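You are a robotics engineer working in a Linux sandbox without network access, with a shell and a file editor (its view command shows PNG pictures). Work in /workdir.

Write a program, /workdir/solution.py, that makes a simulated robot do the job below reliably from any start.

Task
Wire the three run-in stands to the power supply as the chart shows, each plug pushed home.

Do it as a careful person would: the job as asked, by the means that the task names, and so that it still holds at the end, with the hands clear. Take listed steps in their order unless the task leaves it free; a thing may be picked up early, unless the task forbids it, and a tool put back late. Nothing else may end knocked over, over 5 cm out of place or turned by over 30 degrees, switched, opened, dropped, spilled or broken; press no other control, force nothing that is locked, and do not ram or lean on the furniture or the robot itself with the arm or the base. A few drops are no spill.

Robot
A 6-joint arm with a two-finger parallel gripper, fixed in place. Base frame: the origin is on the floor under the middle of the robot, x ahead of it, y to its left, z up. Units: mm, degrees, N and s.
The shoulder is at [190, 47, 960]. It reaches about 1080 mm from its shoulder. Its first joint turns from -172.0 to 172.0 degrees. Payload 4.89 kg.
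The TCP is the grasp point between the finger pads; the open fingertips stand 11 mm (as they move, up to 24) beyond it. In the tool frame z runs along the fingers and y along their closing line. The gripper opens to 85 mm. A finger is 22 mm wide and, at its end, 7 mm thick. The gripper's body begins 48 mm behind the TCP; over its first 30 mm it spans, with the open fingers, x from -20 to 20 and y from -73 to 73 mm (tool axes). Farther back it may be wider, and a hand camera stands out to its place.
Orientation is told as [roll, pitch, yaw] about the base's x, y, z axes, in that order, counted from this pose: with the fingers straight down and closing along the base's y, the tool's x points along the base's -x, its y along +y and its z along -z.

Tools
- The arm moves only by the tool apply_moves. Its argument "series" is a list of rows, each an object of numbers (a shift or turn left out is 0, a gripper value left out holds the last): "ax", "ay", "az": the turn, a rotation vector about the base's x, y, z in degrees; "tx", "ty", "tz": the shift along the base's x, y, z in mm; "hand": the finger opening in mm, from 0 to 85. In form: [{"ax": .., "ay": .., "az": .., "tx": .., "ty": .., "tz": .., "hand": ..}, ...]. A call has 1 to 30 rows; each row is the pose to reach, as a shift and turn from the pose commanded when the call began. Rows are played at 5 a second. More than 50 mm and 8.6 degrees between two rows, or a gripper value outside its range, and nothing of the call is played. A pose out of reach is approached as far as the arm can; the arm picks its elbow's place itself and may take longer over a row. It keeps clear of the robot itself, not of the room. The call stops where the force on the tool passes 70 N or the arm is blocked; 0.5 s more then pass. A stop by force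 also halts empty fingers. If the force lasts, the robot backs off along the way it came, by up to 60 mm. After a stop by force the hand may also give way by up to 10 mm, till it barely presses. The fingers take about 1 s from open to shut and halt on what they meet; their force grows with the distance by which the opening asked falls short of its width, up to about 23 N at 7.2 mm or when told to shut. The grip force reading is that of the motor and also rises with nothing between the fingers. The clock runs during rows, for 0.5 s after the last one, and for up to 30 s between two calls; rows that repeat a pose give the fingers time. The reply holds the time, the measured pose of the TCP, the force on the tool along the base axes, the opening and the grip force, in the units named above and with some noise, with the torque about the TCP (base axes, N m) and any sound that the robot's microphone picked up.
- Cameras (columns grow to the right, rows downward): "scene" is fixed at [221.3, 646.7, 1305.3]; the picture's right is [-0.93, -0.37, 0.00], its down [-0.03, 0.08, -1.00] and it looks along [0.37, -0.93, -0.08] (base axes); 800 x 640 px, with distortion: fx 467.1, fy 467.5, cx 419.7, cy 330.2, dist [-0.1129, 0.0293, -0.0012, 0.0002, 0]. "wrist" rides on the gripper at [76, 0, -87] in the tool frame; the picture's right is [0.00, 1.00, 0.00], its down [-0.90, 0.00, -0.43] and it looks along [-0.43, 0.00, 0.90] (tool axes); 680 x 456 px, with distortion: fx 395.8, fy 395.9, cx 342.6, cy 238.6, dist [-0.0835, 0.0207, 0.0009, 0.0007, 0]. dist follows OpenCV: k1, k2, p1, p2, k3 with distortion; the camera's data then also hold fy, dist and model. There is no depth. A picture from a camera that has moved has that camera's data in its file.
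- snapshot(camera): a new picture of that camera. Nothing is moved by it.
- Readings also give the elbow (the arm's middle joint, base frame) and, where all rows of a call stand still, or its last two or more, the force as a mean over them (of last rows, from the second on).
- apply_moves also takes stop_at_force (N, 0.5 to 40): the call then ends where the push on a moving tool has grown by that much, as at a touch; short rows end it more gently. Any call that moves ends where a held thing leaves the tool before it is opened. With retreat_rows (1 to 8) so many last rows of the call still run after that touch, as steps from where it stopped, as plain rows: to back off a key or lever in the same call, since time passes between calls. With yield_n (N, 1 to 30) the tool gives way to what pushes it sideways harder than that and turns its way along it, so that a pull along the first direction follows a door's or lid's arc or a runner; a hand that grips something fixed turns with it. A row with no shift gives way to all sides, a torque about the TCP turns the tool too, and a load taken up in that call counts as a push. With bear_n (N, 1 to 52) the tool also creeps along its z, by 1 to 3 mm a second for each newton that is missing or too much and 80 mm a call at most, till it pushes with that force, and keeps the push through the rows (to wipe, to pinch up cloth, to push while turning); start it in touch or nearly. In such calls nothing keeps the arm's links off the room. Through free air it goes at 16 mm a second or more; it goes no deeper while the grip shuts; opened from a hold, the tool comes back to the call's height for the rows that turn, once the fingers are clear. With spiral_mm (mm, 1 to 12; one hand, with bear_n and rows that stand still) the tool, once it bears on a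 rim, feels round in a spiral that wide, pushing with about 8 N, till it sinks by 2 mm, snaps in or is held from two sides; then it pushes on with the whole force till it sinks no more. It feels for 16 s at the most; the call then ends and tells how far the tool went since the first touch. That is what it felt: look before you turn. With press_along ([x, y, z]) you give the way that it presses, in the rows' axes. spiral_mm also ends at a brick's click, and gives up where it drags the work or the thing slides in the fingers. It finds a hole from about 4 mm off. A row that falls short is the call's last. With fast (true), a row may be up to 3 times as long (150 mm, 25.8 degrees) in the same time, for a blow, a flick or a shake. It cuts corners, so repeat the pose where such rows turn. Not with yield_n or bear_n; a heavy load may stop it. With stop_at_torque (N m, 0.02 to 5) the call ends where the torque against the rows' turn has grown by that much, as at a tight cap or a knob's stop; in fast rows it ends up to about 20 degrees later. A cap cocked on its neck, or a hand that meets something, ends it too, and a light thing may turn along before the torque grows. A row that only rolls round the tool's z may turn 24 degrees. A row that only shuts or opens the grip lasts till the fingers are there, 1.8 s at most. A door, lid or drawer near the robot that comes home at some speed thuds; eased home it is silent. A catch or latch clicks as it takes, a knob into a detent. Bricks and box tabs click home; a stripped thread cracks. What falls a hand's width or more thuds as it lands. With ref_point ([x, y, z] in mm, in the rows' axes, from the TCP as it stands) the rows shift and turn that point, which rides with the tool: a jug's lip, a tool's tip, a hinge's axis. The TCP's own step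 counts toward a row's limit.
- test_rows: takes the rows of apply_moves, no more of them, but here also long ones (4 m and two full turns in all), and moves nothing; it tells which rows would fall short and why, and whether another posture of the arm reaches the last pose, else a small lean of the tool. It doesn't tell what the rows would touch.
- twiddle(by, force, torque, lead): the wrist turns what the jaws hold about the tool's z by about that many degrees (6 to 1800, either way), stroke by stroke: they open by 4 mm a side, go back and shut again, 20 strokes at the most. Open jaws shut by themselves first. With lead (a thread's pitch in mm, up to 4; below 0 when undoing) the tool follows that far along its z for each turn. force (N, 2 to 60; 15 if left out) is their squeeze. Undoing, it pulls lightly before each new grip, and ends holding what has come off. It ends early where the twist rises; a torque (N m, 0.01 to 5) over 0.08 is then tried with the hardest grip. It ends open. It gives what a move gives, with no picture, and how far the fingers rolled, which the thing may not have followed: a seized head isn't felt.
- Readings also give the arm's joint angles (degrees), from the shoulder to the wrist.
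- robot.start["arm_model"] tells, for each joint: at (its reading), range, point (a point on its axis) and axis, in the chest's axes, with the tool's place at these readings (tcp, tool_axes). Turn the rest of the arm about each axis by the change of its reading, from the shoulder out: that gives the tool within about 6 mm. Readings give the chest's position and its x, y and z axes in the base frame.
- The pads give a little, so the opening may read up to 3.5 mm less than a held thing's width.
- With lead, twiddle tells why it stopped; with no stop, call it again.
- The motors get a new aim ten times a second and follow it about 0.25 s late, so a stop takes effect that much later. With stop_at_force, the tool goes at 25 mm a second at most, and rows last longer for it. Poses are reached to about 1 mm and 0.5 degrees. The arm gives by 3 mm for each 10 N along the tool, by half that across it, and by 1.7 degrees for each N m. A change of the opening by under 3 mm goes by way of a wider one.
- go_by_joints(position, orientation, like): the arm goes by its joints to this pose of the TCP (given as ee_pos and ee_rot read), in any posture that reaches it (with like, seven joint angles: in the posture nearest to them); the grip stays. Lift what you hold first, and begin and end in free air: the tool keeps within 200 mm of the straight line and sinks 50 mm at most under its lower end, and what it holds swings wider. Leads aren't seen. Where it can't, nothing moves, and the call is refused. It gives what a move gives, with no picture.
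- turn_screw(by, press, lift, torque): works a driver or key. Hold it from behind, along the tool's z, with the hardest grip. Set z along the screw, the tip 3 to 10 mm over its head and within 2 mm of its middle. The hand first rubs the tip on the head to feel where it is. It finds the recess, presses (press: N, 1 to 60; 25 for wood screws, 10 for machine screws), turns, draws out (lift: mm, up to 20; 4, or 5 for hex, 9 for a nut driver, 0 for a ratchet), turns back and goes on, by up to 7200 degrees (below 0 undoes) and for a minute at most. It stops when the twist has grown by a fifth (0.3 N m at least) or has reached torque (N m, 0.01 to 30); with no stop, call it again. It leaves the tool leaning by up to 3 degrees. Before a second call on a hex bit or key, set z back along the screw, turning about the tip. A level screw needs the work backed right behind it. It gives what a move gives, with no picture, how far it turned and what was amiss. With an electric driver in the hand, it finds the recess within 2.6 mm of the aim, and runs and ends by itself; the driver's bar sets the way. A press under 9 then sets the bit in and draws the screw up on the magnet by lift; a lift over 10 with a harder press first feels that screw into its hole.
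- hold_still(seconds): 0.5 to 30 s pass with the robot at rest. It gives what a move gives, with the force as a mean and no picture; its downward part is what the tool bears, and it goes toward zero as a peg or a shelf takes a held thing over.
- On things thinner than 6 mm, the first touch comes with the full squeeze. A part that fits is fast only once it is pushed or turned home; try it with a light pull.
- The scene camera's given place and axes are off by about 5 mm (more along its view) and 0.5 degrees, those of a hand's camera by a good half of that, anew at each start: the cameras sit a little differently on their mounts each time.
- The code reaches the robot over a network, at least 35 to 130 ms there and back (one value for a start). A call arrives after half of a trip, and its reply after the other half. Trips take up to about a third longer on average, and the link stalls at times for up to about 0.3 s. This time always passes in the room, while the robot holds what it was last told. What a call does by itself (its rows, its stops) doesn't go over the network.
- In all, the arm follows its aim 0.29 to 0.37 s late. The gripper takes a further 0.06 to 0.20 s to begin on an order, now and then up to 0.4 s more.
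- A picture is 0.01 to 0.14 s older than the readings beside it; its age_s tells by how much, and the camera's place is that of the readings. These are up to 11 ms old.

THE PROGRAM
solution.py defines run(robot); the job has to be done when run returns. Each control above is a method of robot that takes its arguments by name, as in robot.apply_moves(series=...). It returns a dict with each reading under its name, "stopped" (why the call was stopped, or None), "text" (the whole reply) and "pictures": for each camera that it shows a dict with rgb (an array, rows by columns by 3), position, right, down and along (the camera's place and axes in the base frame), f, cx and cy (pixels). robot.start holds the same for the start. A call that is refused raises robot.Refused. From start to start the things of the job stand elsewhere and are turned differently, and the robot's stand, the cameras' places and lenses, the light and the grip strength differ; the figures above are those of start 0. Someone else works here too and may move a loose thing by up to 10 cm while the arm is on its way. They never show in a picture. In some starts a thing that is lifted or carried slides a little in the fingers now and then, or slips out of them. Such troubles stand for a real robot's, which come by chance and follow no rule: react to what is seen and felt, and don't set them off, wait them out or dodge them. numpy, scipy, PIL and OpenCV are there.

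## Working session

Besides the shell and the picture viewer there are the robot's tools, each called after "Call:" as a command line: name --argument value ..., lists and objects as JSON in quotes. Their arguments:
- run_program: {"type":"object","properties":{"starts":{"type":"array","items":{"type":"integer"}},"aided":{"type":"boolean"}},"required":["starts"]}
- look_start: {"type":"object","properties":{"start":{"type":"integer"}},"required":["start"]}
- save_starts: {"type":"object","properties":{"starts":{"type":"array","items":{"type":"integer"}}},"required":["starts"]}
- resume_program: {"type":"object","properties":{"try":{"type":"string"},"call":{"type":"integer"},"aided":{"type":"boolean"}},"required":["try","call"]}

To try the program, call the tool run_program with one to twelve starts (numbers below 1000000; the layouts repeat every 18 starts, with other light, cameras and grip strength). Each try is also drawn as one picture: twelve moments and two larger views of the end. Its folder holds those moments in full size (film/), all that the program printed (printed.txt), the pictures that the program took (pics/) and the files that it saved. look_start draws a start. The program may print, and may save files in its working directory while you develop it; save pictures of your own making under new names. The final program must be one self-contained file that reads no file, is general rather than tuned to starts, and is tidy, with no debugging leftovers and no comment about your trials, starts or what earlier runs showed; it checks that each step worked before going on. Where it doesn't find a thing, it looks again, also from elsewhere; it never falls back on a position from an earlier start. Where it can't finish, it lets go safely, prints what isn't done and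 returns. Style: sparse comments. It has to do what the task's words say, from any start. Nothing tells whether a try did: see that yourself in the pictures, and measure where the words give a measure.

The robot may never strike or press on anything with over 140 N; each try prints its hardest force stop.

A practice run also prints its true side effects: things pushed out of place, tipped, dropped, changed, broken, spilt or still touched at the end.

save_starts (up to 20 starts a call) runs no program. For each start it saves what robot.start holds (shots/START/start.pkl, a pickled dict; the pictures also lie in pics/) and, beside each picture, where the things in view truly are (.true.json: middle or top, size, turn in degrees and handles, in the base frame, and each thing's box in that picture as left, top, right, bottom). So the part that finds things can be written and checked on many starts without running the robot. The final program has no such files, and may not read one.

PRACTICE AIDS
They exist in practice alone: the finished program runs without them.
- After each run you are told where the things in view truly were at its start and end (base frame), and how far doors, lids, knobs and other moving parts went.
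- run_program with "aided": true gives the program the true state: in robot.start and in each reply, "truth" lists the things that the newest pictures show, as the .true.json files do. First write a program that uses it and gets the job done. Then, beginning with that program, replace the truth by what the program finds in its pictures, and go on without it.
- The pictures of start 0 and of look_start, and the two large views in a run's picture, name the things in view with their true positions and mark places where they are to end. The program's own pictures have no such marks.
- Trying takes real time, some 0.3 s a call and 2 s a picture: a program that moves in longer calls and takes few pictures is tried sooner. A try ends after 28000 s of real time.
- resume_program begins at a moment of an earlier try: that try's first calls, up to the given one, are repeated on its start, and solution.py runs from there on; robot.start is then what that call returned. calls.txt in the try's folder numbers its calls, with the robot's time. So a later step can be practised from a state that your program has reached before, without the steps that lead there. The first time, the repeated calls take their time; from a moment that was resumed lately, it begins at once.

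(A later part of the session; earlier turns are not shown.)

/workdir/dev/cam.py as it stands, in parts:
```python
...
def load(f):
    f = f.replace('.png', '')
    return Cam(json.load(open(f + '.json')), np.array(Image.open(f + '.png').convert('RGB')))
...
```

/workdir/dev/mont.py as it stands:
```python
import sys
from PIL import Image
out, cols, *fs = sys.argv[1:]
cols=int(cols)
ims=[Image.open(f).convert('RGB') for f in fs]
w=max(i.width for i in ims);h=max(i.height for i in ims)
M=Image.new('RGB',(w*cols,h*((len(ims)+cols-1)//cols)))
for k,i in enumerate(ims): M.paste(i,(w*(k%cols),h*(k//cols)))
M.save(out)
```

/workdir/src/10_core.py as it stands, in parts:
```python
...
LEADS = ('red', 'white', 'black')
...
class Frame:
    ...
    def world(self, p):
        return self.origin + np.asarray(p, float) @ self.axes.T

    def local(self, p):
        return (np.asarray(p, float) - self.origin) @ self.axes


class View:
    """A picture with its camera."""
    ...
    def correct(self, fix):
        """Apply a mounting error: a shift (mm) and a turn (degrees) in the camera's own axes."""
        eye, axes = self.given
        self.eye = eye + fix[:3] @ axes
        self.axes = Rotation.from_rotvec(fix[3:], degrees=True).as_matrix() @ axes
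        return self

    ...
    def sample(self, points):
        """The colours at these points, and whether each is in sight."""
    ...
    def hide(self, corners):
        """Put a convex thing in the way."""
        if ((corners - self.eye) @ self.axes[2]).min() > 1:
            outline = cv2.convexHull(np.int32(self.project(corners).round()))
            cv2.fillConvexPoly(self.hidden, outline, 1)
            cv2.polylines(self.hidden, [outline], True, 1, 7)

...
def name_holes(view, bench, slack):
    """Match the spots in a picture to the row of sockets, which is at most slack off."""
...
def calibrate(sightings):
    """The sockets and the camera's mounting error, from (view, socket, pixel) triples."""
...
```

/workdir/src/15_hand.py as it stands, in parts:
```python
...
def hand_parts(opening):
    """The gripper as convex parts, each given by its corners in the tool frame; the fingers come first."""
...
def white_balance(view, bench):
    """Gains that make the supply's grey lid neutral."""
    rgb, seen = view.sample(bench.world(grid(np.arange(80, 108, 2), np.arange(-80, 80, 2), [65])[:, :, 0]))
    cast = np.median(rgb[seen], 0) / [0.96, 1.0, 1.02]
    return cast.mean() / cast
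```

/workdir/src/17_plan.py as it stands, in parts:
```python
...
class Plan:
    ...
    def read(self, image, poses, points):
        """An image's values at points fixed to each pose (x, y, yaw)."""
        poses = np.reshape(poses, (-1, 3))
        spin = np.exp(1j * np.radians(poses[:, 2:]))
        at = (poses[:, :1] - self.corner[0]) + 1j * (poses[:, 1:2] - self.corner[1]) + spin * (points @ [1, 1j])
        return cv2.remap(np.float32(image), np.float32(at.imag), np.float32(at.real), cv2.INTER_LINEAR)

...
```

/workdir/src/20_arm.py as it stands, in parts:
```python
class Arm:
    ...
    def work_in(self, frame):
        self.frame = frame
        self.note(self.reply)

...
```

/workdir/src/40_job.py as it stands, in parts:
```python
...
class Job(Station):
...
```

Call:
run_program --starts '[4,7,9,13,6,14]' --aided true

```text
start 4: the program ran to its end; ended at 495 s after 278 calls; force stops 0; side effects: none; picture: runs/009_start4/film.png
truly, at the start (base frame, mm): red lead middle [341.0, -456.0, 751.0]; red plug middle [350.0, -206.0, 754.0], turned -3.0 degrees; red plug middle [324.0, -705.0, 754.0], turned 177.0 degrees; white lead middle [381.0, -504.0, 751.0]; white plug middle [382.0, -255.0, 754.0], turned -1.0 degrees; white plug middle [373.0, -754.0, 754.0], turned 179.0 degrees; black lead middle [527.0, -483.0, 751.0]; black plug middle [519.0, -234.0, 754.0], turned 1.0 degrees; black plug middle [528.0, -733.0, 754.0], turned -179.0 degrees; run-in chart middle [738.0, -500.0, 902.0], turned -90.0 degrees
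truly, at the end (base frame, mm): red lead middle [426.0, -410.0, 767.0]; red plug middle [535.0, -250.0, 784.0], turned -92.0 degrees; red plug middle [535.0, -568.0, 784.0], turned -86.0 degrees; white lead middle [412.0, -494.0, 766.0]; white plug middle [534.0, -370.0, 785.0], turned -120.0 degrees; white plug middle [535.0, -614.0, 784.0], turned -95.0 degrees; black lead middle [408.0, -625.0, 764.0]; black plug middle [535.0, -522.0, 785.0], turned 110.0 degrees; black plug middle [535.0, -725.0, 784.0], turned -78.0 degrees; run-in chart middle [738.0, -500.0, 902.0], turned -90.0 degrees; toy motor middle [828.0, -546.0, 758.0], turned -137.0 degrees; toy motor middle [839.0, -559.0, 773.0], turned -17.0 degrees; toy motor middle [858.0, -532.0, 758.0], turned 159.0 degrees; toy motor middle [874.0, -548.0, 773.0], turned -155.0 degrees; toy motor middle [893.0, -530.0, 758.0], turned 173.0 degrees; toy motor middle [904.0, -553.0, 788.0], turned -160.0 degrees
All plugs are home.
calls 278 setbacks {'B': 2, 'A': 1, 'C': 1} cpu 22

start 7: the program ran to its end; ended at 331 s after 185 calls; force stops 0; side effects: none; picture: runs/009_start7/film.png
truly, at the start (base frame, mm): red lead middle [536.0, -279.0, 754.0]; red plug middle [485.0, -35.0, 754.0], turned 12.0 degrees; red plug middle [591.0, -523.0, 754.0], turned -168.0 degrees; white lead middle [471.0, -418.0, 751.0]; white plug middle [527.0, -175.0, 754.0], turned -14.0 degrees; white plug middle [407.0, -660.0, 754.0], turned 166.0 degrees; black lead middle [548.0, -397.0, 751.0]; black plug middle [576.0, -149.0, 754.0], turned -7.0 degrees; black plug middle [512.0, -644.0, 754.0], turned 172.0 degrees
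truly, at the end (base frame, mm): red lead middle [525.0, -260.0, 769.0]; red plug middle [635.0, -100.0, 785.0], turned -103.0 degrees; red plug middle [635.0, -418.0, 784.0], turned -79.0 degrees; white lead middle [512.0, -345.0, 765.0]; white plug middle [635.0, -220.0, 785.0], turned -109.0 degrees; white plug middle [635.0, -464.0, 784.0], turned -79.0 degrees; black lead middle [507.0, -475.0, 765.0]; black plug middle [635.0, -372.0, 785.0], turned -103.0 degrees; black plug middle [635.0, -575.0, 785.0], turned -76.0 degrees; run-in chart middle [838.0, -350.0, 902.0], turned -90.0 degrees
All plugs are home.
calls 185 setbacks {} cpu 7

start 9: the program ran to its end; ended at 382 s after 187 calls; force stops 0; side effects: none; picture: runs/009_start9/film.png
truly, at the start (base frame, mm): red lead middle [464.0, -444.0, 751.0]; red plug middle [451.0, -196.0, 754.0], turned 7.0 degrees; red plug middle [469.0, -693.0, 754.0], turned -178.0 degrees; white lead middle [497.0, -519.0, 752.0]; white plug middle [426.0, -284.0, 754.0], turned 24.0 degrees; black lead middle [607.0, -398.0, 751.0]; black plug middle [620.0, -149.0, 754.0], turned -4.0 degrees; black plug middle [586.0, -648.0, 754.0], turned 176.0 degrees
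truly, at the end (base frame, mm): red lead middle [575.0, -362.0, 768.0]; red plug middle [684.0, -200.0, 785.0], turned -97.0 degrees; red plug middle [685.0, -518.0, 784.0], turned -85.0 degrees; white lead middle [562.0, -446.0, 765.0]; white plug middle [685.0, -320.0, 785.0], turned -99.0 degrees; white plug middle [685.0, -564.0, 784.0], turned -85.0 degrees; black lead middle [557.0, -576.0, 764.0]; black plug middle [685.0, -472.0, 785.0], turned -95.0 degrees; black plug middle [685.0, -675.0, 784.0], turned -94.0 degrees; run-in chart middle [888.0, -395.0, 902.0], turned -90.0 degrees
All plugs are home.
calls 187 setbacks {} cpu 7

start 13: the program ran to its end; ended at 346 s after 190 calls; force stops 0; side effects: none; picture: runs/009_start13/film.png
truly, at the start (base frame, mm): red lead middle [466.0, -483.0, 751.0]; red plug middle [494.0, -235.0, 754.0], turned -7.0 degrees; red plug middle [430.0, -731.0, 754.0], turned 172.0 degrees; white lead middle [609.0, -558.0, 752.0]; white plug middle [568.0, -317.0, 754.0], turned 7.0 degrees; black lead middle [615.0, -468.0, 752.0]; black plug middle [601.0, -222.0, 754.0], turned -173.0 degrees; black plug middle [617.0, -716.0, 754.0], turned -2.0 degrees
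truly, at the end (base frame, mm): red lead middle [576.0, -410.0, 767.0]; red plug middle [685.0, -250.0, 785.0], turned -104.0 degrees; red plug middle [685.0, -568.0, 784.0], turned -47.0 degrees; white lead middle [565.0, -507.0, 763.0]; white plug middle [684.0, -370.0, 785.0], turned 117.0 degrees; white plug middle [685.0, -614.0, 785.0], turned 82.0 degrees; black lead middle [575.0, -590.0, 762.0]; black plug middle [685.0, -521.0, 784.0], turned -120.0 degrees; black plug middle [685.0, -725.0, 784.0], turned 80.0 degrees; run-in chart middle [888.0, -500.0, 902.0], turned -90.0 degrees
All plugs are home.
calls 190 setbacks {} cpu 9

start 6: the program ran to its end; ended at 31 s after 23 calls; force stops 0; side effects: none; picture: runs/009_start6/film.png
truly, at the start (base frame, mm): red lead middle [484.0, 313.0, 751.0]; red plug middle [235.0, 310.0, 754.0], turned 90.0 degrees; red plug middle [734.0, 308.0, 754.0], turned -91.0 degrees; white lead middle [547.0, 459.0, 752.0]; white plug middle [307.0, 518.0, 754.0], turned -101.0 degrees; white plug middle [786.0, 387.0, 754.0], turned 76.0 degrees; black lead middle [523.0, 460.0, 751.0]; black plug middle [273.0, 450.0, 754.0], turned 86.0 degrees; black plug middle [770.0, 468.0, 754.0], turned -92.0 degrees
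truly, at the end (base frame, mm): red lead middle [484.0, 313.0, 751.0]; red plug middle [235.0, 310.0, 754.0], turned 90.0 degrees; red plug middle [734.0, 308.0, 754.0], turned -91.0 degrees; white lead middle [547.0, 459.0, 752.0]; white plug middle [307.0, 518.0, 754.0], turned -101.0 degrees; white plug middle [786.0, 387.0, 754.0], turned 76.0 degrees; black lead middle [523.0, 460.0, 751.0]; black plug middle [273.0, 450.0, 754.0], turned 86.0 degrees; black plug middle [770.0, 468.0, 754.0], turned -92.0 degrees; run-in chart middle [550.0, 738.0, 902.0], turned 0.0 degrees; toy motor middle [630.0, 843.0, 788.0], turned 159.0 degrees; toy motor middle [666.0, 851.0, 775.0], turned 146.0 degrees; toy motor middle [696.0, 847.0, 758.0], turned 2.0 degrees; toy motor middle [716.0, 855.0, 770.0], turned 167.0 degrees
Stopped: the sockets were not found
Not done: 
calls 23 setbacks {} cpu 1

start 14: the program ran to its end; ended at 632 s after 348 calls; force stops 0; side effects: none; picture: runs/009_start14/film.png
truly, at the start (base frame, mm): red lead middle [397.0, -403.0, 751.0]; red plug middle [404.0, -154.0, 754.0], turned -2.0 degrees; red plug middle [384.0, -653.0, 754.0], turned 177.0 degrees; white lead middle [622.0, -343.0, 751.0]; white plug middle [623.0, -93.0, 754.0], turned -1.0 degrees; white plug middle [613.0, -593.0, 754.0], turned 179.0 degrees; black lead middle [518.0, -398.0, 751.0]; black plug middle [461.0, -155.0, 754.0], turned 13.0 degrees; run-in chart middle [838.0, -350.0, 902.0], turned -90.0 degrees
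truly, at the end (base frame, mm): red lead middle [526.0, -260.0, 767.0]; red plug middle [635.0, -100.0, 785.0], turned -104.0 degrees; red plug middle [635.0, -418.0, 784.0], turned -83.0 degrees; white lead middle [622.0, -342.0, 751.0]; white plug middle [625.0, -92.0, 754.0], turned -1.0 degrees; white plug middle [613.0, -593.0, 754.0], turned 178.0 degrees; black lead middle [507.0, -476.0, 765.0]; black plug middle [635.0, -372.0, 785.0], turned -102.0 degrees; black plug middle [635.0, -575.0, 785.0], turned -77.0 degrees; run-in chart middle [838.0, -350.0, 902.0], turned -90.0 degrees
Not done: white lead in B, white lead in 6.0 V
calls 348 setbacks {'6.0 V': 25, 'B': 1} cpu 97
```

```bash
cd /workdir; cat runs/009_start6/log.txt | cut -c1-200; echo; grep -vE "snaps camera=wrist$" runs/009_start14/log.txt | grep -E "^##|stopped|true" | cut -c1-200 | head -70; python dev/mont.py pics/a.png 3 runs/009_start6/pics/0{0,1,2}*_wrist.png
```

```text
1 1.1 apply2  p[ 604.8   94.8 1101.1] a[-0.   0.  -0.1] F[-0.4  0.4 -0.9] w85.3 
2 5.5 apply17  p[-64.5  51.4 453.4] a[ 0.1 -0.1 -0.1] F[0.3 0.  0.4] w85.3 
3 0.0 snaps camera=wrist
4 8.5 apply10  p[-228.7   53.2  253.7] a[ -0.2   0.  -34.9] F[-0.2 -0.  -0.2] w85.3 
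5 0.0 snaps camera=wrist
6 10.2 apply4  p[-229.6   54.7  252.5] a[  0.2  -0.1 -34.9] F[-0.3  0.5  0. ] w85.3 
7 0.0 snaps camera=wrist
8 12.6 apply8  p[-103.3  -37.4  142.2] a[ -0.    0.1 -42. ] F[ 0.7 -0.7 -0.1] w85.3 
9 0.0 snaps camera=wrist
10 15.3 apply9  p[-72.2 -28.9 183.7] a[-29.8   0.1 -25.2] F[ 0.2  0.  -0.1] w85.3 
11 0.0 snaps camera=wrist
12 17.9 apply9  p[-32. -26. 167.] a[ -0.2 -14.8 -11.7] F[ 0.2 -0.1  0.1] w85.3 
13 0.0 snaps camera=wrist
14 20.6 apply9  p[-70.2 128.8 182.6] a[ 30.1  -0.3 -25.2] F[-0.2  1.1 -0. ] w85.3 
15 0.0 snaps camera=wrist
16 23.4 apply10  p[-32.7 205.1 170.8] a[-10.2  -0.2 -12.1] F[-0.3  0.2 -0. ] w85.3 
17 0.0 snaps camera=wrist
18 25.9 apply8  p[-103.4  221.7  142.4] a[  0.2  -0.1 -41.7] F[-0.2  0.1  0.4] w85.3 
19 0.0 snaps camera=wrist
20 28.1 apply7  p[-120.   114.9  183.6] a[-24.8   0.3 -35. ] F[-0.1 -0.6  0.2] w85.3 
21 0.0 snaps camera=wrist
22 31.0 apply10  p[-107.4 -131.7  170.9] a[ 20.   0. -35.] F[ 0.1 -0.5 -0.2] w85.3 
23 0.0 snaps camera=wrist

##  option 4.5 V [-266. -258.  -91.] True
##  option 6.0 V [ -35. -198.  -88.] False
##  option C [ -82. -251.  -76.] True
##  option 3.0 V [-189.  239.   99.] True
##  option B [-25. 301.  86.] False
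##  option A [-246.  240.   86.] True
33 46.0 apply8 stop_a=2.5 p[-266.  -251.6   25.6] a[-90.2  -0.2  -6.1] F[ 0.1 -0.8  0.9] w24.3 stopped in row 6: TOUCH
## touch 0.7
## grip 12.1 [-2.9  0.  19.3]
## grasp 4.5 V [-266. -258.  -91.] [-90.   0.  -6.] 25 True
40 0.0 snaps camera=wrist true hold [-3.7  0.  19.1] (believed [-2.9  0.  19.3]) tilt 90
41 70.3 apply10 stop_a=3 p[-29.9 -23.   54.6] a[-0.1 -0.2 -6.1] F[-0.7 -0.4 -0.6] w12.1 stopped in row 7: TOUCH
## met [-24.9  -0.   -0.8]
42 74.0 apply3 bear_n=15 spiral=4 p[-19.4 -22.2  55.3] a[-0.2  0.4 -4.2] F[-6.9  1.   1.1] w12.1 the tool went since the first touch: [7.3, 0.1, 0.8] | heard: snap | stopped in row 3: it sank and bear
## pushed [-15.    0.9   0.3] True
##  option 6.0 V [ -36. -198.  -90.] False
##  option C [ -83. -249.  -75.] True
##  option 3.0 V [-189.  238.  100.] True
##  option B [-25. 301.  86.] False
##  option A [-240.  274.   60.] True
61 102.5 apply8 stop_a=2.5 p[ -83.  -242.4   24.6] a[-76.5   0.2  -5.9] F[-0.2  0.5  0.2] w25.0 stopped in row 7: TOUCH
## touch -0.3
## grip 12.2 [-3.4  0.  19.6]
## grasp C [ -83. -249.  -75.] [-76.   0.  -6.] 25 True
68 0.0 snaps camera=wrist true hold [-3.3  0.  19.8] (believed [-3.4  0.  19.6]) tilt 90
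69 117.4 apply10 stop_a=3 p[ -28.3 -179.5   55.4] a[ 0.2  0.4 -6.1] F[ 1.2  1.4 -1.5] w12.2 stopped in row 8: TOUCH
## met [-22.7   0.2  -0.2]
70 121.6 apply3 bear_n=15 spiral=4 p[ -19.9 -179.3   56.4] a[-0.3  0.2 -3.9] F[-7.3  1.5 -0.5] w12.2 the tool went since the first touch: [6.6, 0.5, 0.7] | heard: snap | stopped in row 3: it sank and 
## pushed [-15.    0.4   1.1] True
##  option 6.0 V [ -36. -198.  -90.] False
##  option 3.0 V [-189.  238.   94.] True
##  option B [-26. 300.  87.] False
##  option A [-240.  274.   60.] True
89 149.9 apply8 stop_a=2.5 p[-187.1  233.6   25.1] a[95.4  0.  -5.9] F[ 0.3  0.3 -0.2] w25.3 stopped in row 6: TOUCH
## touch 0.3
## grip 12.3 [-2.2 -0.  19.6]
## grasp 3.0 V [-189.  238.   94.] [96.  0. -6.] 25 True
95 0.0 snaps camera=wrist true hold [-3.5 -0.1 19.7] (believed [-2.2 -0.  19.6]) tilt 90
96 170.2 apply9 stop_a=3 p[-29.5  23.6  55.4] a[-0.2  0.2 -5.8] F[-0.3  1.2 -0.1] w12.3 stopped in row 6: TOUCH
## met [-25.4   0.6  -0.3]
97 173.4 apply3 bear_n=15 spiral=4 p[-19.4  23.5  56.2] a[ 0.2  0.5 -4.2] F[-6.5  2.1  0.3] w12.2 the tool went since the first touch: [7.3, 0.0, 0.6] | heard: snap | stopped in row 3: it sank and bea
## pushed [-15.9   0.7   0.9] True
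##  option 6.0 V [ -36. -199.  -88.] False
##  option B [-26. 300.  86.] False
##  option A [-241.  273.   64.] True
116 201.4 apply8 stop_a=2.5 p[-242.8  267.9   24.8] a[63.3  0.1 -6. ] F[ 0.6 -0.2  0.7] w25.2 stopped in row 7: TOUCH
## touch -0.0
## grip 12.7 [-3.5 -0.  19.7]
## grasp A [-241.  273.   64.] [64.  0. -6.] 25 True
122 0.0 snaps camera=wrist true hold [-5.7  0.2 19.8] (believed [-3.5 -0.  19.7]) tilt 90
123 219.2 apply9 stop_a=3 p[-32.3 294.7  55.2] a[ 0.   0.  -6.2] F[ 0.2  0.4 -0.5] w12.7 stopped in row 6: TOUCH
## met [-26.9  -0.2  -0.5]
124 222.8 apply3 bear_n=15 spiral=4 p[-22.2 295.5  56.2] a[-0.1  1.1 -3.7] F[-7.2  1.4  1.2] w12.7 the tool went since the first touch: [7.6, 0.0, 0.9] | heard: snap | stopped in row 3: it sank and be
## pushed [-17.5   0.8   0.8] True
##  option 6.0 V [ -36. -199.  -88.] False
##  option B [-26. 300.  86.] None
##  option 6.0 V [ -35. -200.  -90.] False
##  option B [-25. 301.  86.] None
##  option 6.0 V [ -36. -196.  -88.] False
##  option B [-26. 299.  86.] None
##  option 6.0 V [ -36. -198.  -89.] False
##  option B [-27. 278.  88.] False
168 296.7 apply8 stop_a=2.5 p[-36.6 270.3  28.6] a[ 86.5 -22.    0. ] F[ 0.3  0.  -0.1] w24.9 stopped in row 8: TOUCH
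## touch -0.7
## grip 0.0 [-11.6  -0.   26. ]
##  option 6.0 V [ -35. -198.  -90.] False
##  option B [-23. 302.  84.] None
##  option 6.0 V [ -36. -197.  -88.] False
##  option B [-24. 299.  86.] None
##  option 6.0 V [ -35. -199.  -88.] False
```

View /workdir/pics/a.png

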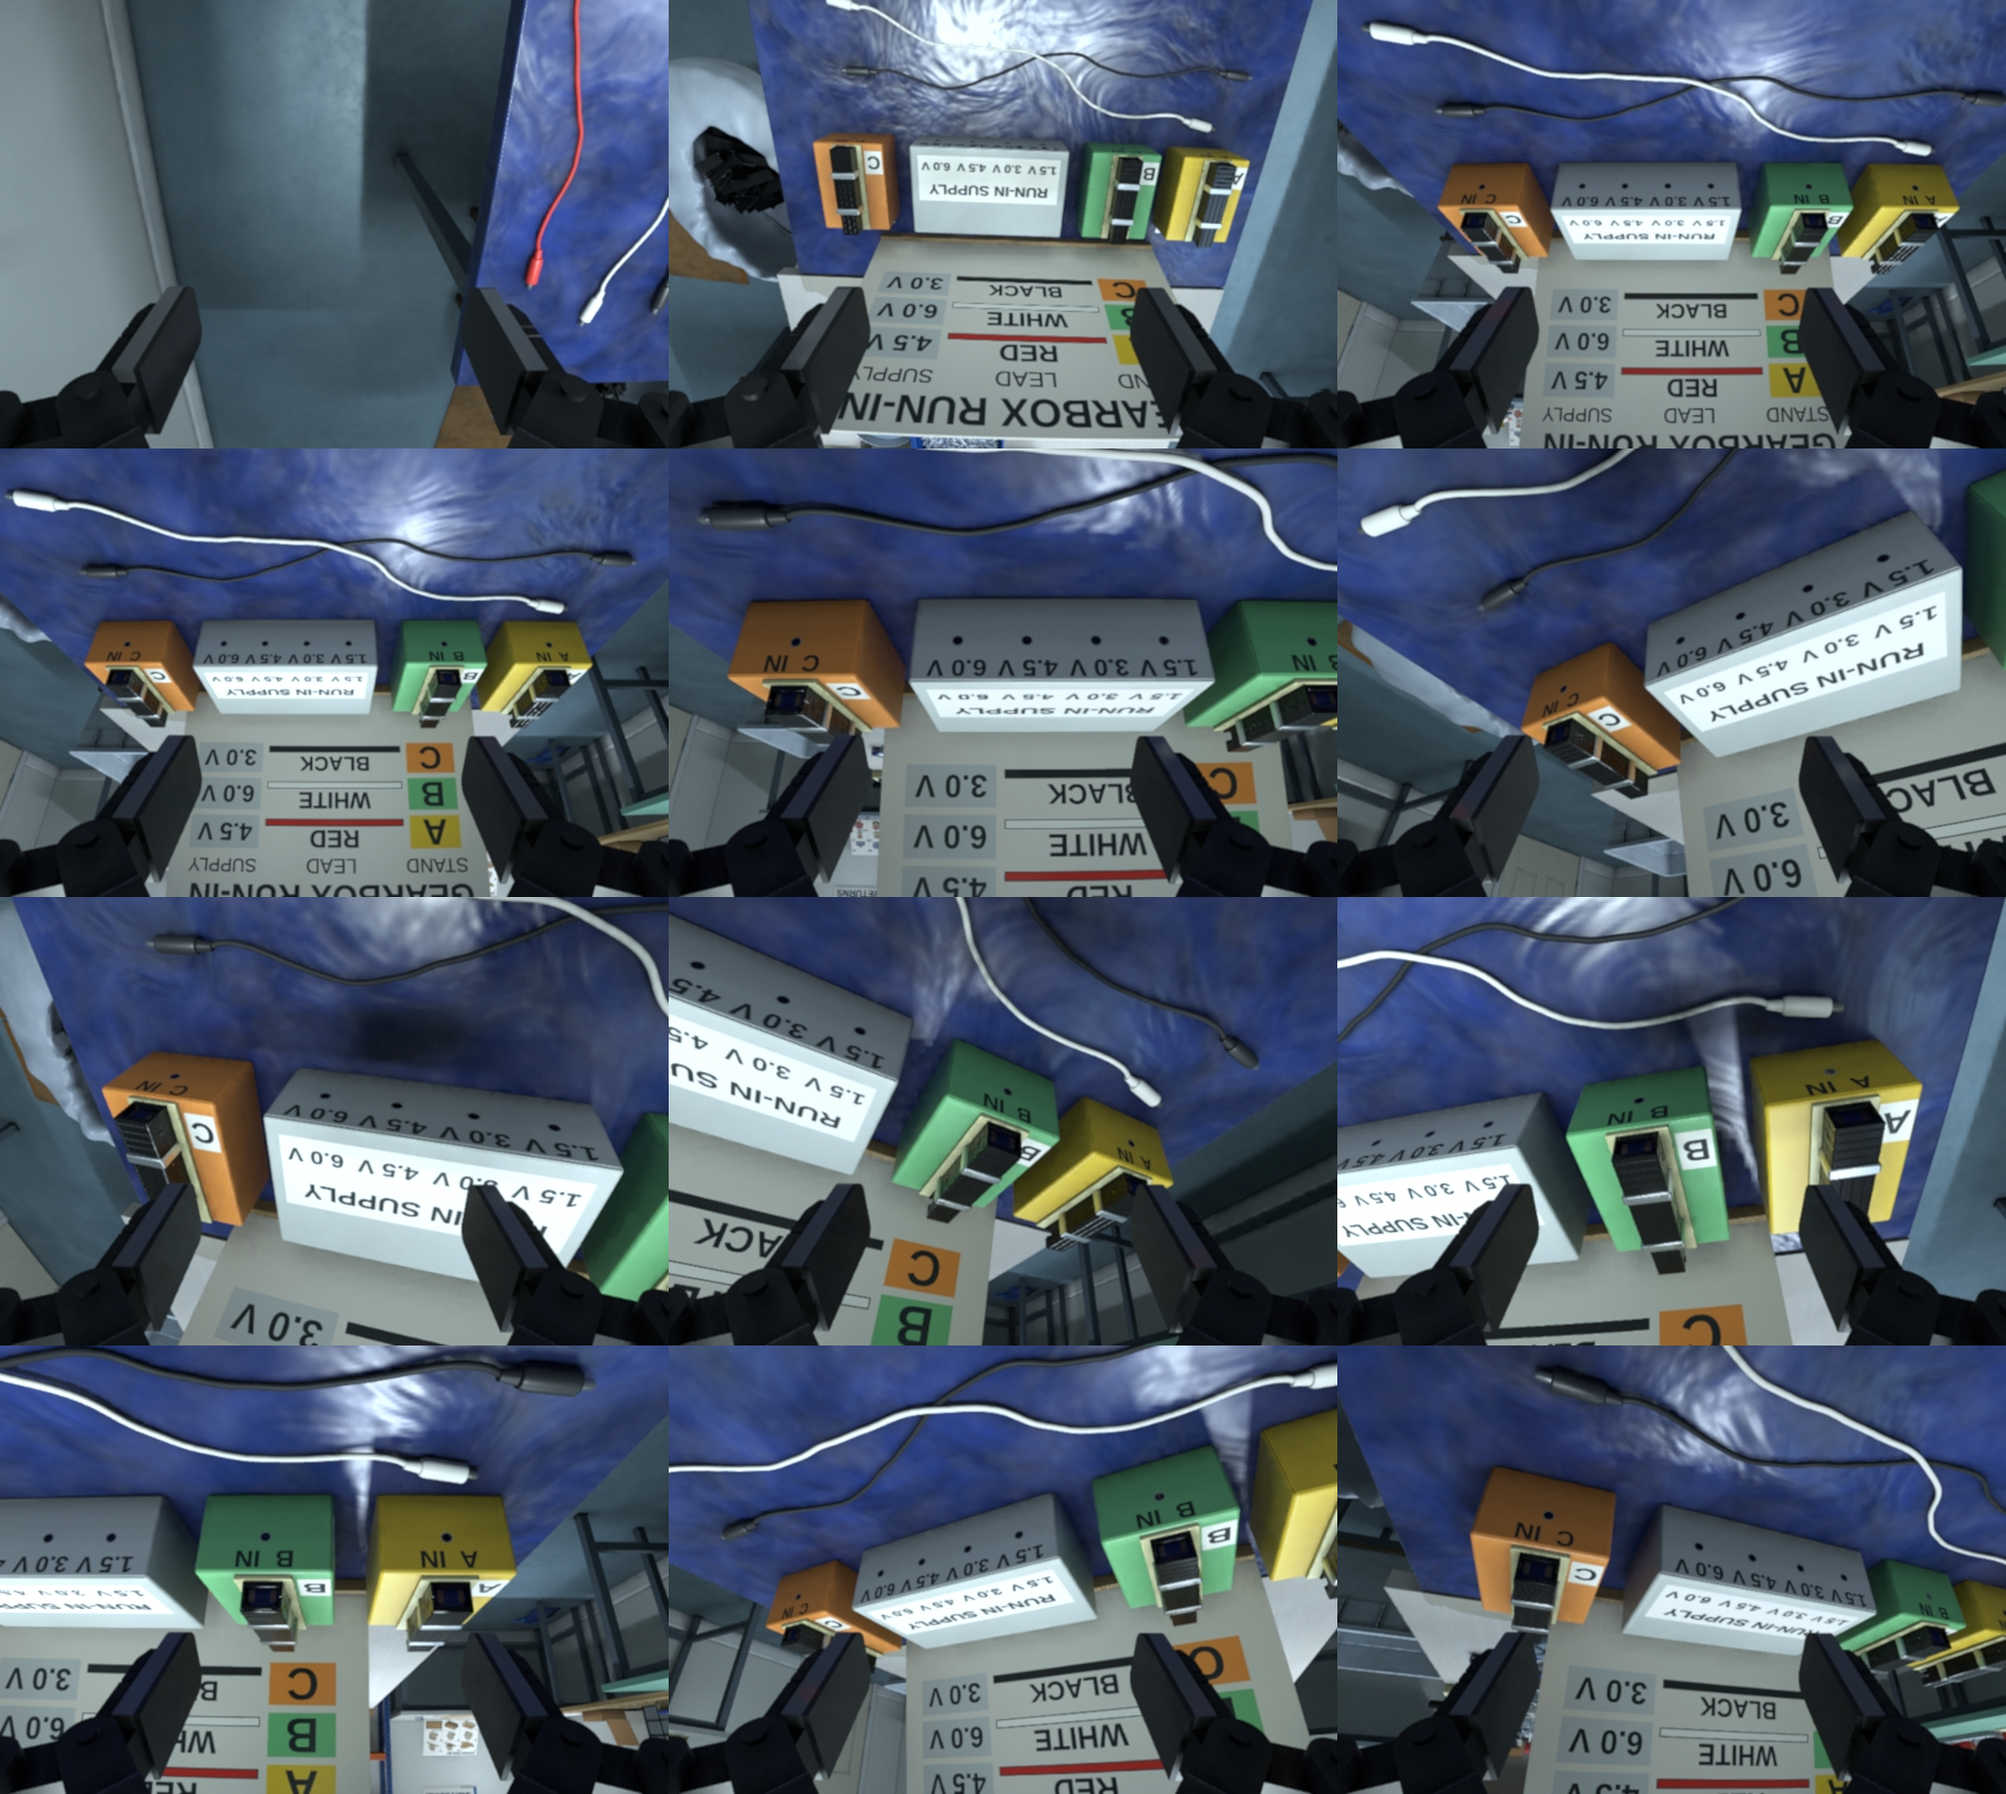

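```bash
cd /workdir && cat > dev/lib.py <<'EOF'
import sys,pickle,time,glob,os,json
for f in sorted(glob.glob('/workdir/src/*.py')): exec(compile(open(f).read(),f,'exec'))
from PIL import Image
np.set_printoptions(suppress=True,linewidth=200,precision=2)
def log(*a): pass
def mask_hand(view,place,axes,opening):
    for part in hand_parts(opening)[:8]: view.hide(place+part@axes.T)
    return view
def loadlog(d):
    log=pickle.load(open(d+'/log.pkl','rb'))
    bench=Frame(*log['row'])
    bal=white_balance(View(log['shots'][0][4]),bench)
    shots=[(name,mask_hand(View(pic,bal).correct(log['fix']),p,ax,op),tr) for name,p,ax,op,pic,tr in log['shots']]
    return log,bench,bal,shots
def save(a,f='pics/a.png'): Image.fromarray(np.clip(a,0,255).astype(np.uint8)).save(f)
class Run:
    def __init__(s,d):
        s.d=d; s.st=pickle.load(open(d+'/state.pkl','rb')); s.pics={p['n']:p for p in s.st['pics']}
    def bench(s,n): return Frame(*s.pics[n]['bench'])
    def view(s,n):
        p=s.pics[n]; b=s.bench(n)
        pic=dict(p['cam'],rgb=np.array(Image.open(glob.glob('%s/pics/%03d_*.png'%(s.d,n))[0]).convert('RGB')))
        v=View(pic,p['balance']).correct(p['fix'])
        return mask_hand(v,b.world(p['place']),b.axes@p['axes'],p['opening'])
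    def job(s,n):
        start=int(s.d.rstrip('/').split('start')[-1])%18
        class R: pass
        R.start=pickle.load(open('/workdir/shots/%d/start.pkl'%start,'rb'))
        j=Job(R); p=s.pics[n]
        j.arm.work_in(s.bench(n)); j.sockets=p['sockets']; j.seated=set(p['seated']); j.wiring=s.st['wiring']; j.fix=p['fix']; j.balance=p['balance']
        return j
def showplan(plan,view=None,bench=None):
    a=np.stack([plan.marks[l] for l in LEADS],-1)*255
    if view is not None: a=np.hstack([view.sample(bench.world(np.insert(plan.spots,2,6.3,-1)))[0],a])
    return a[::-1]
EOF
cat > dev/t16.py <<'EOF'
from lib import *
r=Run('runs/009_start6'); S=[]
for n in range(7,24,2):
    v=r.view(n); b=r.bench(n); h=name_holes(v,b,25); S+=[(v,*x) for x in h.items()]
    print(n,{k:b.local(p).round(1).tolist()[:2] for k,p in h.items()})
so,fix,err=calibrate(S); print(fix,err,{k:b.local(p).round(1) for k,p in so.items()})
EOF
PYTHONPATH=$PYTHONPATH:dev python dev/t16.py; grep -A14 -m3 "option B \[-2.*None" runs/009_start14/log.txt | cut -c1-160 | head -50
```

```text
##  option B [-26. 300.  86.] None
136 242.0 apply13  p[ -57.3 -157.7  161.4] a[-62.1   0.1 -11.8] F[ 0.3 -0.2 -0.4] w85.0 
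137 0.0 snaps camera=wrist
138 245.8 apply15  p[-277.9 -197.1  314.8] a[ 15.   -0.2 -12.2] F[-0.3  0.2  0.3] w85.0 
139 0.0 snaps camera=wrist
140 248.1 apply8  p[-275.1   14.5  315.3] a[ 15.    0.  -11.7] F[-0.1  1.  -0.1] w85.0 
141 0.0 snaps camera=wrist
142 250.4 apply8  p[-276.1  222.5  315.6] a[ 14.9   0.4 -12.1] F[-0.2  0.5 -0.2] w85.0 
143 0.0 snaps camera=wrist
##  option 6.0 V [ -35. -200.  -90.] False
##  option B [-25. 301.  86.] None
144 256.4 apply15  p[ -56.3 -157.1  161.6] a[-62.9  -0.4 -11.9] F[ 0.5 -0.8 -0.1] w85.0 
145 0.0 snaps camera=wrist
146 259.4 apply11  p[-177.1 -150.4  343.7] a[-15.2   0.    5.9] F[-0.5  0.2  0.2] w85.0 
147 0.0 snaps camera=wrist
148 261.7 apply8  p[-175.5   59.4  342.9] a[-15.2   0.    5.9] F[ 0.1  0.3 -0.2] w85.0 
149 0.0 snaps camera=wrist
150 264.0 apply8  p[-175.2  270.2  345. ] a[-14.8   0.    5.9] F[ 0.1  0.7 -0.1] w85.0 
151 0.0 snaps camera=wrist
##  option 6.0 V [ -36. -196.  -88.] False
##  option B [-26. 299.  86.] None
152 270.7 apply14  p[ -58.1 -154.5  161.2] a[-61.7   0.1 -11.9] F[ 0.3 -0.6  0.2] w85.0 
153 0.0 snaps camera=wrist
154 274.1 apply13  p[-224.3 -160.8  334.2] a[-0.3 -0.1 -2.2] F[-0.4 -0.1  0.1] w85.0 
155 0.0 snaps camera=wrist
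156 276.4 apply8  p[-223.9   49.   335.3] a[-0.3  0.  -1.7] F[-0.2  0.7  0. ] w85.0 
157 0.0 snaps camera=wrist
158 278.8 apply8  p[-225.   260.2  334.3] a[ 0.1 -0.1 -2. ] F[ 0.1  0.7 -0.1] w85.0 
159 0.0 snaps camera=wrist
##  option 6.0 V [ -36. -198.  -89.] False
##  option B [-27. 278.  88.] False
160 283.9 apply13  p[-49.6 236.4 161. ] a[ 61.7   0.2 -12.1] F[ 0.4  0.1 -0.3] w85.0 
161 0.0 snaps camera=wrist
162 287.1 apply9  p[-61.  274.1  90.9] a[ 88.6 -22.    0. ] F[-0.  -0.1  0.2] w24.9 
163 0.0 snaps camera=wristTraceback (most recent call last):
  File "/workdir/dev/t16.py", line 4, in <module>
    v=r.view(n); b=r.bench(n); h=name_holes(v,b,25); S+=[(v,*x) for x in h.items()]
  File "/workdir/dev/lib.py", line 22, in view
    pic=dict(p['cam'],rgb=np.array(Image.open(glob.glob('%s/pics/%03d_*.png'%(s.d,n))[0]).convert('RGB')))
                                              ~~~~~~~~~~~~~~~~~~~~~~~~~~~~~~~~~~~~~~~^^^
IndexError: list index out of range
```

```bash
cd /workdir && ls runs/009_start6/pics | head -30 | tr '\n' ' '; head -8 runs/009_start6/calls.txt
```

```text
000_scene.json 000_scene.png 000_wrist.json 000_wrist.png 004_wrist.json 004_wrist.png 006_wrist.json 006_wrist.png 008_wrist.json 008_wrist.png 011_wrist.json 011_wrist.png 013_wrist.json 013_wrist.png 016_wrist.json 016_wrist.png 018_wrist.json 018_wrist.png 021_wrist.json 021_wrist.png 023_wrist.json 023_wrist.png 025_wrist.json 025_wrist.png 028_wrist.json 028_wrist.png 1 1.1 s apply_moves
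2 5.5 s apply_moves
3 5.6 s snapshot
4 8.5 s apply_moves
5 8.6 s snapshot
6 10.2 s apply_moves
7 10.2 s snapshot
8 12.6 s apply_moves
```

```bash
cd /workdir && python - <<'EOF'
s=open('dev/lib.py').read()
s=s.replace("s.pics={p['n']:p for p in s.st['pics']}","s.pics={p['n']:p for p in s.st['pics']}\n        s.files=dict(zip(s.pics,sorted((f for f in glob.glob(d+'/pics/*.png') if '/000_' not in f),key=lambda f:int(os.path.basename(f).split('_')[0]))))")
s=s.replace("glob.glob('%s/pics/%03d_*.png'%(s.d,n))[0]","s.files[n]")
open('dev/lib.py','w').write(s)
EOF
PYTHONPATH=$PYTHONPATH:dev python dev/t16.py;  grep -E "^##|stopped|true" runs/009_start4/log.txt | grep -v "TOUCH" | cut -c1-200
```

```text
7 {'A': [-0.8, 288.2], 'B': [-0.9, 171.0], '1.5 V': [-1.0, 67.7], '3.0 V': [-0.8, 22.8], '4.5 V': [-1.0, -21.9], '6.0 V': [-1.0, -66.6], 'C': [-0.9, -174.5]}
9 {'B': [-0.5, 165.9], '1.5 V': [-1.0, 64.0], '3.0 V': [-1.0, 20.0], '4.5 V': [-1.1, -23.9], '6.0 V': [-1.2, -67.7]}
11 {'1.5 V': [2.1, 67.8], '3.0 V': [2.2, 23.1], '4.5 V': [2.2, -21.5], '6.0 V': [2.2, -66.1], 'C': [2.3, -173.5]}
13 {'1.5 V': [4.1, 66.3], '3.0 V': [4.2, 21.4], '4.5 V': [4.3, -23.4], '6.0 V': [4.4, -68.2], 'C': [4.7, -176.5]}
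15 {'B': [3.1, 172.1], '1.5 V': [3.4, 69.3], '3.0 V': [3.4, 24.6], '4.5 V': [3.6, -20.0]}
17 {'B': [1.8, 176.6], '1.5 V': [2.1, 73.5], '3.0 V': [2.2, 28.8], '4.5 V': [2.4, -16.0]}
19 {'B': [-3.0, 176.7], '1.5 V': [-3.2, 75.9], '3.0 V': [-3.3, 32.4]}
21 {'B': [-0.6, 174.4], '1.5 V': [-0.9, 72.0], '3.0 V': [-1.0, 27.6], '4.5 V': [-1.0, -16.6], '6.0 V': [-1.1, -60.9], 'C': [-1.3, -167.4]}
23 {'B': [2.5, 163.3], '1.5 V': [2.3, 60.5], '3.0 V': [2.4, 16.1], '4.5 V': [2.5, -28.4], '6.0 V': [2.5, -72.7], 'C': [2.6, -179.8]}
[ 1.44  1.94 -2.25  0.16 -0.31  0.23] 0.0882028035044442 {'1.5 V': array([ 7.6, 71.6, 33.4]), '3.0 V': array([ 8. , 25.6, 33.4]), '4.5 V': array([  8.6, -20.5,  33.2]), '6.0 V': array([  8.9, -66.5,  33.3]), 'A': array([ -4.3, 290.6,  40.7]), 'B': array([  6.7, 177.6,  33.6]), 'C': array([   9.9, -177.6,   33.1])}
##  option 4.5 V [-226. -160.  -92.] True
##  option 6.0 V [-176. -209.  -90.] True
##  option C [ -23. -188.  -86.] False
##  option 3.0 V [-32. 310.  88.] False
##  option B [-168.  291.   88.] True
##  option A [-200.  338.   85.] True
## touch 0.6
## grip 12.6 [-2.7 -0.  19.9]
## grasp 4.5 V [-226. -160.  -92.] [-90.   0.  -6.] 25 True
40 0.0 snaps camera=wrist true hold [-4.2  0.1 19.5] (believed [-2.7 -0.  19.9]) tilt 90
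## met [-23.4  -0.1  -0.7]
42 70.2 apply3 bear_n=15 spiral=4 p[-20.4 -24.   56.1] a[ 0.2  0.7 -3.8] F[-7.   0.4 -0.6] w12.1 the tool went since the first touch: [6.4, -0.1, 0.8] | heard: snap | stopped in row 3: it sank and bea
## pushed [-16.7  -0.7   0.4] True
##  option 6.0 V [-176. -209.  -90.] True
##  option C [ -23. -188.  -87.] False
##  option 3.0 V [-33. 308.  88.] False
##  option B [-168.  289.   87.] True
##  option A [-200.  347.   76.] True
## touch 0.2
## grip 12.7 [-2.9  0.  19.9]
## grasp 6.0 V [-176. -209.  -90.] [-90.   0.  -6.] 25 True
68 0.0 snaps camera=wrist true hold [-2.8  0.1 20.8] (believed [-2.9  0.  19.9]) tilt 92
## met [-24.5   0.1   0.1]
70 121.9 apply3 bear_n=15 spiral=4 p[-19.1 -69.5  56.2] a[ 0.4  0.3 -3.2] F[-6.7  0.3 -1. ] w12.7 the tool went since the first touch: [7.6, -0.2, 1.2] | heard: snap | stopped in row 3: it sank and be
## pushed [-15.1  -0.3   0.5] True
##  option C [ -24. -188.  -88.] False
##  option 3.0 V [-33. 308.  88.] False
##  option B [-165.  310.   84.] True
##  option A [-200.  348.   76.] True
## grip 11.5 [-2.3 -0.  22.6]
## grasp B [-165.  310.   84.] [85.  0.  0.] 25 False
## lay [-120.    300.     85.08]
##  option C [ -26. -188.  -90.] False
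##  option 3.0 V [-34. 310.  90.] False
##  option B [-118.  302.   77.] True
##  option A [-200.  348.   76.] True
## touch -0.1
## grip 12.2 [-3.   0.  19.9]
## grasp A [-200.  348.   76.] [76.  0. -6.] 25 True
118 0.0 snaps camera=wrist true hold [-3.7 -0.5 24.2] (believed [-3.   0.  19.9]) tilt 107
## met [-24.2   0.3  -0.5]
120 215.3 apply3 bear_n=15 spiral=4 p[-22.  299.7  61.4] a[ 0.1  0.5 -2.7] F[-8.  -0.8  0.2] w0.2 the tool went since the first touch: [5.7, 4.6, 6.7] | stopped in row 3: the held thing left the tool
## pushed [-18.    4.7   5.7] False
##  option C [ -23. -187.  -86.] False
##  option B [-118.  302.   76.] True
## touch 0.1
## grip 12.4 [-2.4  0.  19.8]
## grasp B [-118.  302.   76.] [76.  0. -6.] 25 True
143 252.2 apply5 stop_a=6 p[-120.5  291.2   80.7] a[75.2 -0.2 -6.3] F[ 0.3 -0.8  0.1] w0.0 stopped in row 5: the held thing left the tool
##  option C [ -23. -187.  -86.] False
##  option 3.0 V [-12. -69. -76.] None
##  option B [-119.  306.   73.] True
##  option A [-23. 294.  20.] False
## touch -0.8
## grip 11.4 [-3.   0.  25.4]
## grasp C [ -23. -187.  -86.] [-88.  22.   0.] 19 False
## lay [ -75.   -195.    -87.16]
##  option C [ -80. -194.  -88.] True
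##  option B [-118.  308.   73.] True
## touch 0.7
## grip 12.4 [-2.8  0.  19.8]
## grasp C [ -80. -194.  -88.] [-90.   0.  -6.] 25 True
187 0.0 snaps camera=wrist true hold [-2.6 -0.3 20. ] (believed [-2.8  0.  19.8]) tilt 90
## met [-23.7  -0.5  -0.7]
189 342.2 apply3 bear_n=15 spiral=4 p[ -18.5 -181.    56.6] a[ 0.8  0.9 -3.3] F[-6.5 -1.4 -1.2] w12.4 the tool went since the first touch: [7.1, -0.9, 1.0] | heard: snap | stopped in row 3: it sank an
## pushed [-14.4  -1.    1. ] True
##  option 3.0 V [-39. 250.  66.] True
##  option B [-119.  306.   74.] True
## touch -0.4
## grip 12.4 [-2.3  0.  22.5]
## grasp 3.0 V [-39. 250.  66.] [66. -8. -6.] 25 True
215 0.0 snaps camera=wrist true hold [-2.8 -0.3 22.4] (believed [-2.3  0.  22.5]) tilt 89
## met [-24.1   0.2   0.2]
217 394.2 apply3 bear_n=15 spiral=4 p[-18.8  22.4  59.6] a[ 0.5  0.7 -4. ] F[-6.6 -1.2  0.6] w12.4 the tool went since the first touch: [7.0, -0.7, 0.7] | heard: snap | stopped in row 3: it sank and b
## pushed [-14.9  -0.3   1.3] True
##  option B [-119.  307.   73.] True
##  option A [-24. 296.  34.] True
## touch 0.6
## grip 12.0 [-7.3 -0.  24.2]
## grasp A [-24. 296.  34.] [ 34.   0. -18.] 25 True
244 0.0 snaps camera=wrist true hold [-5.6 -0.1 24.7] (believed [-7.3 -0.  24.2]) tilt 91
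## met [-21.7  -0.6  -0.6]
246 439.9 apply3 bear_n=15 spiral=4 p[-27.6 294.5  57.6] a[  0.2  -0.2 -15.8] F[-6.9 -1.   0.5] w12.0 the tool went since the first touch: [6.9, -0.2, 0.9] | heard: snap | stopped in row 3: it sank an
## pushed [-14.1  -0.6   0.3] True
##  option B [-120.  306.   72.] True
## touch -0.2
## grip 12.4 [-2.9  0.  20.2]
## grasp B [-120.  306.   72.] [72.  0. -6.] 25 True
271 0.0 snaps camera=wrist true hold [-2.8  0.4 20.2] (believed [-2.9  0.  20.2]) tilt 90
## met [-23.8   0.1   0.2]
273 488.9 apply3 bear_n=15 spiral=4 p[-19.3 174.5  57.4] a[ 0.3  0.  -3.9] F[-6.6 -0.6  0.9] w12.4 the tool went since the first touch: [7.1, -0.3, 0.7] | heard: snap | stopped in row 3: it sank and b
## pushed [-14.8  -0.4   1.4] True
```

```bash
cd /workdir && cat > dev/t17.py <<'EOF'
from lib import *
r=Run(sys.argv[1]); ns=list(r.pics)
rows=[[],[],[]]
for k,n in enumerate(ns):
    if r.pics[n]['hold'] is not None:
        for i in range(3):
            im=r.view(ns[k+i]).rgb
            rows[i].append(im[[150,130,60][i]:,230:450][:240].copy())
            cv2.putText(rows[i][-1],str(ns[k+i]),(5,20),0,.6,(255,255,0),1)
save(cv2.resize(np.vstack([np.hstack(x) for x in rows]),None,fx=1.25,fy=1.25))
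EOF
PYTHONPATH=$PYTHONPATH:dev python dev/t17.py runs/009_start4
```

```text
(no output)
```

View /workdir/pics/a.png

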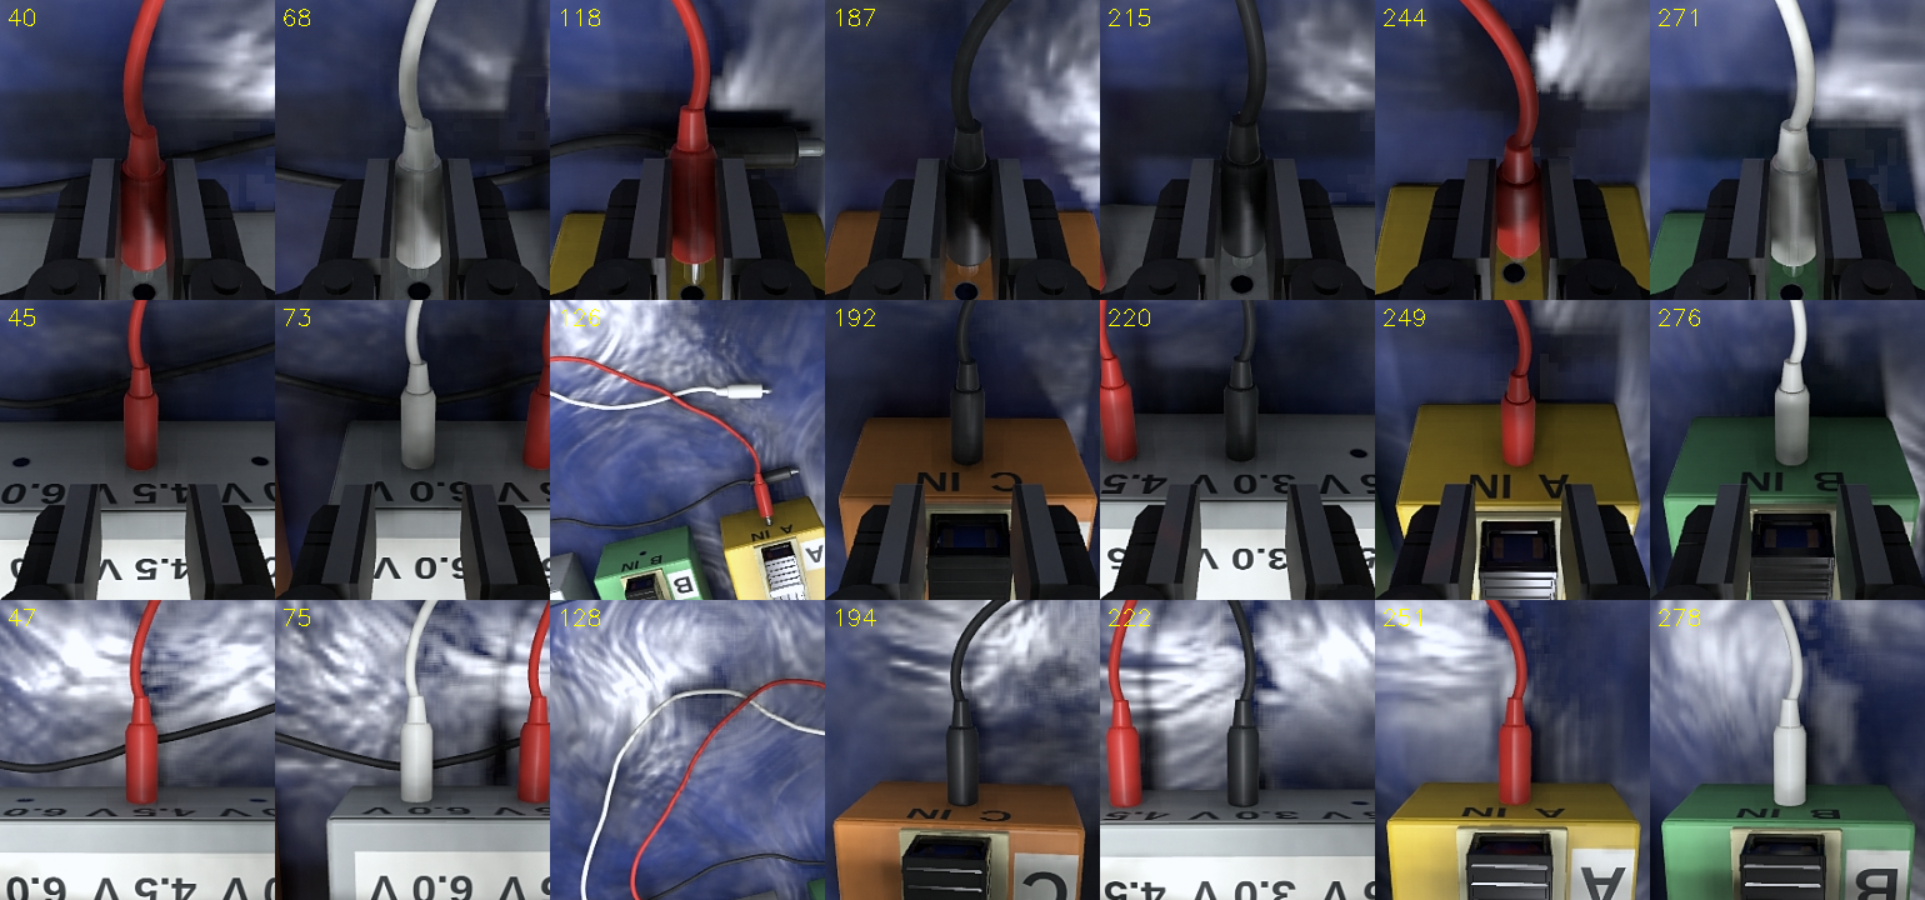

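```bash
cd /workdir && grep -m1 -B1 -A1 "heard: snap" runs/009_start7/log.txt | cut -c1-150; cat > solution.py <<'EOF'
import numpy as np
def run(robot):
    f=open('log.txt','w')
    def mv(dx,n=3,**k):
        r=robot.apply_moves(series=[{'tx':dx}]*n,**k)
        t=[l for l in r['text'].split('\n') if l.startswith(('heard','stopped'))]
        s=robot.snapshot(camera='wrist')
        q=[x for x in s['truth'] if 'plug' in x['name']]
        q=min(q,key=lambda x:np.linalg.norm(np.array(x['centre'])-r['ee_pos']))
        print(dx,r['ee_pos'],r.get('mean force'),r['gripper_width'],q['centre'],q['tilt'],[x[:60] for x in t],file=f,flush=True)
    mv(0)
    for i in range(14): mv(-1.0)
    for i in range(17): mv(1.0)
EOF
```

```text
## met [-23.    0.3  -0.3]
41 66.6 apply3 bear_n=15 spiral=4 p[-19.3 -22.4  56.4] a[-0.5 -0.5 -4. ] F[-6.7  1.8  0.7] w12.4 the tool went since the first touch: [7.4, 0.5, 0.8] 
## pushed [-14.7   0.5   0.9] True
```

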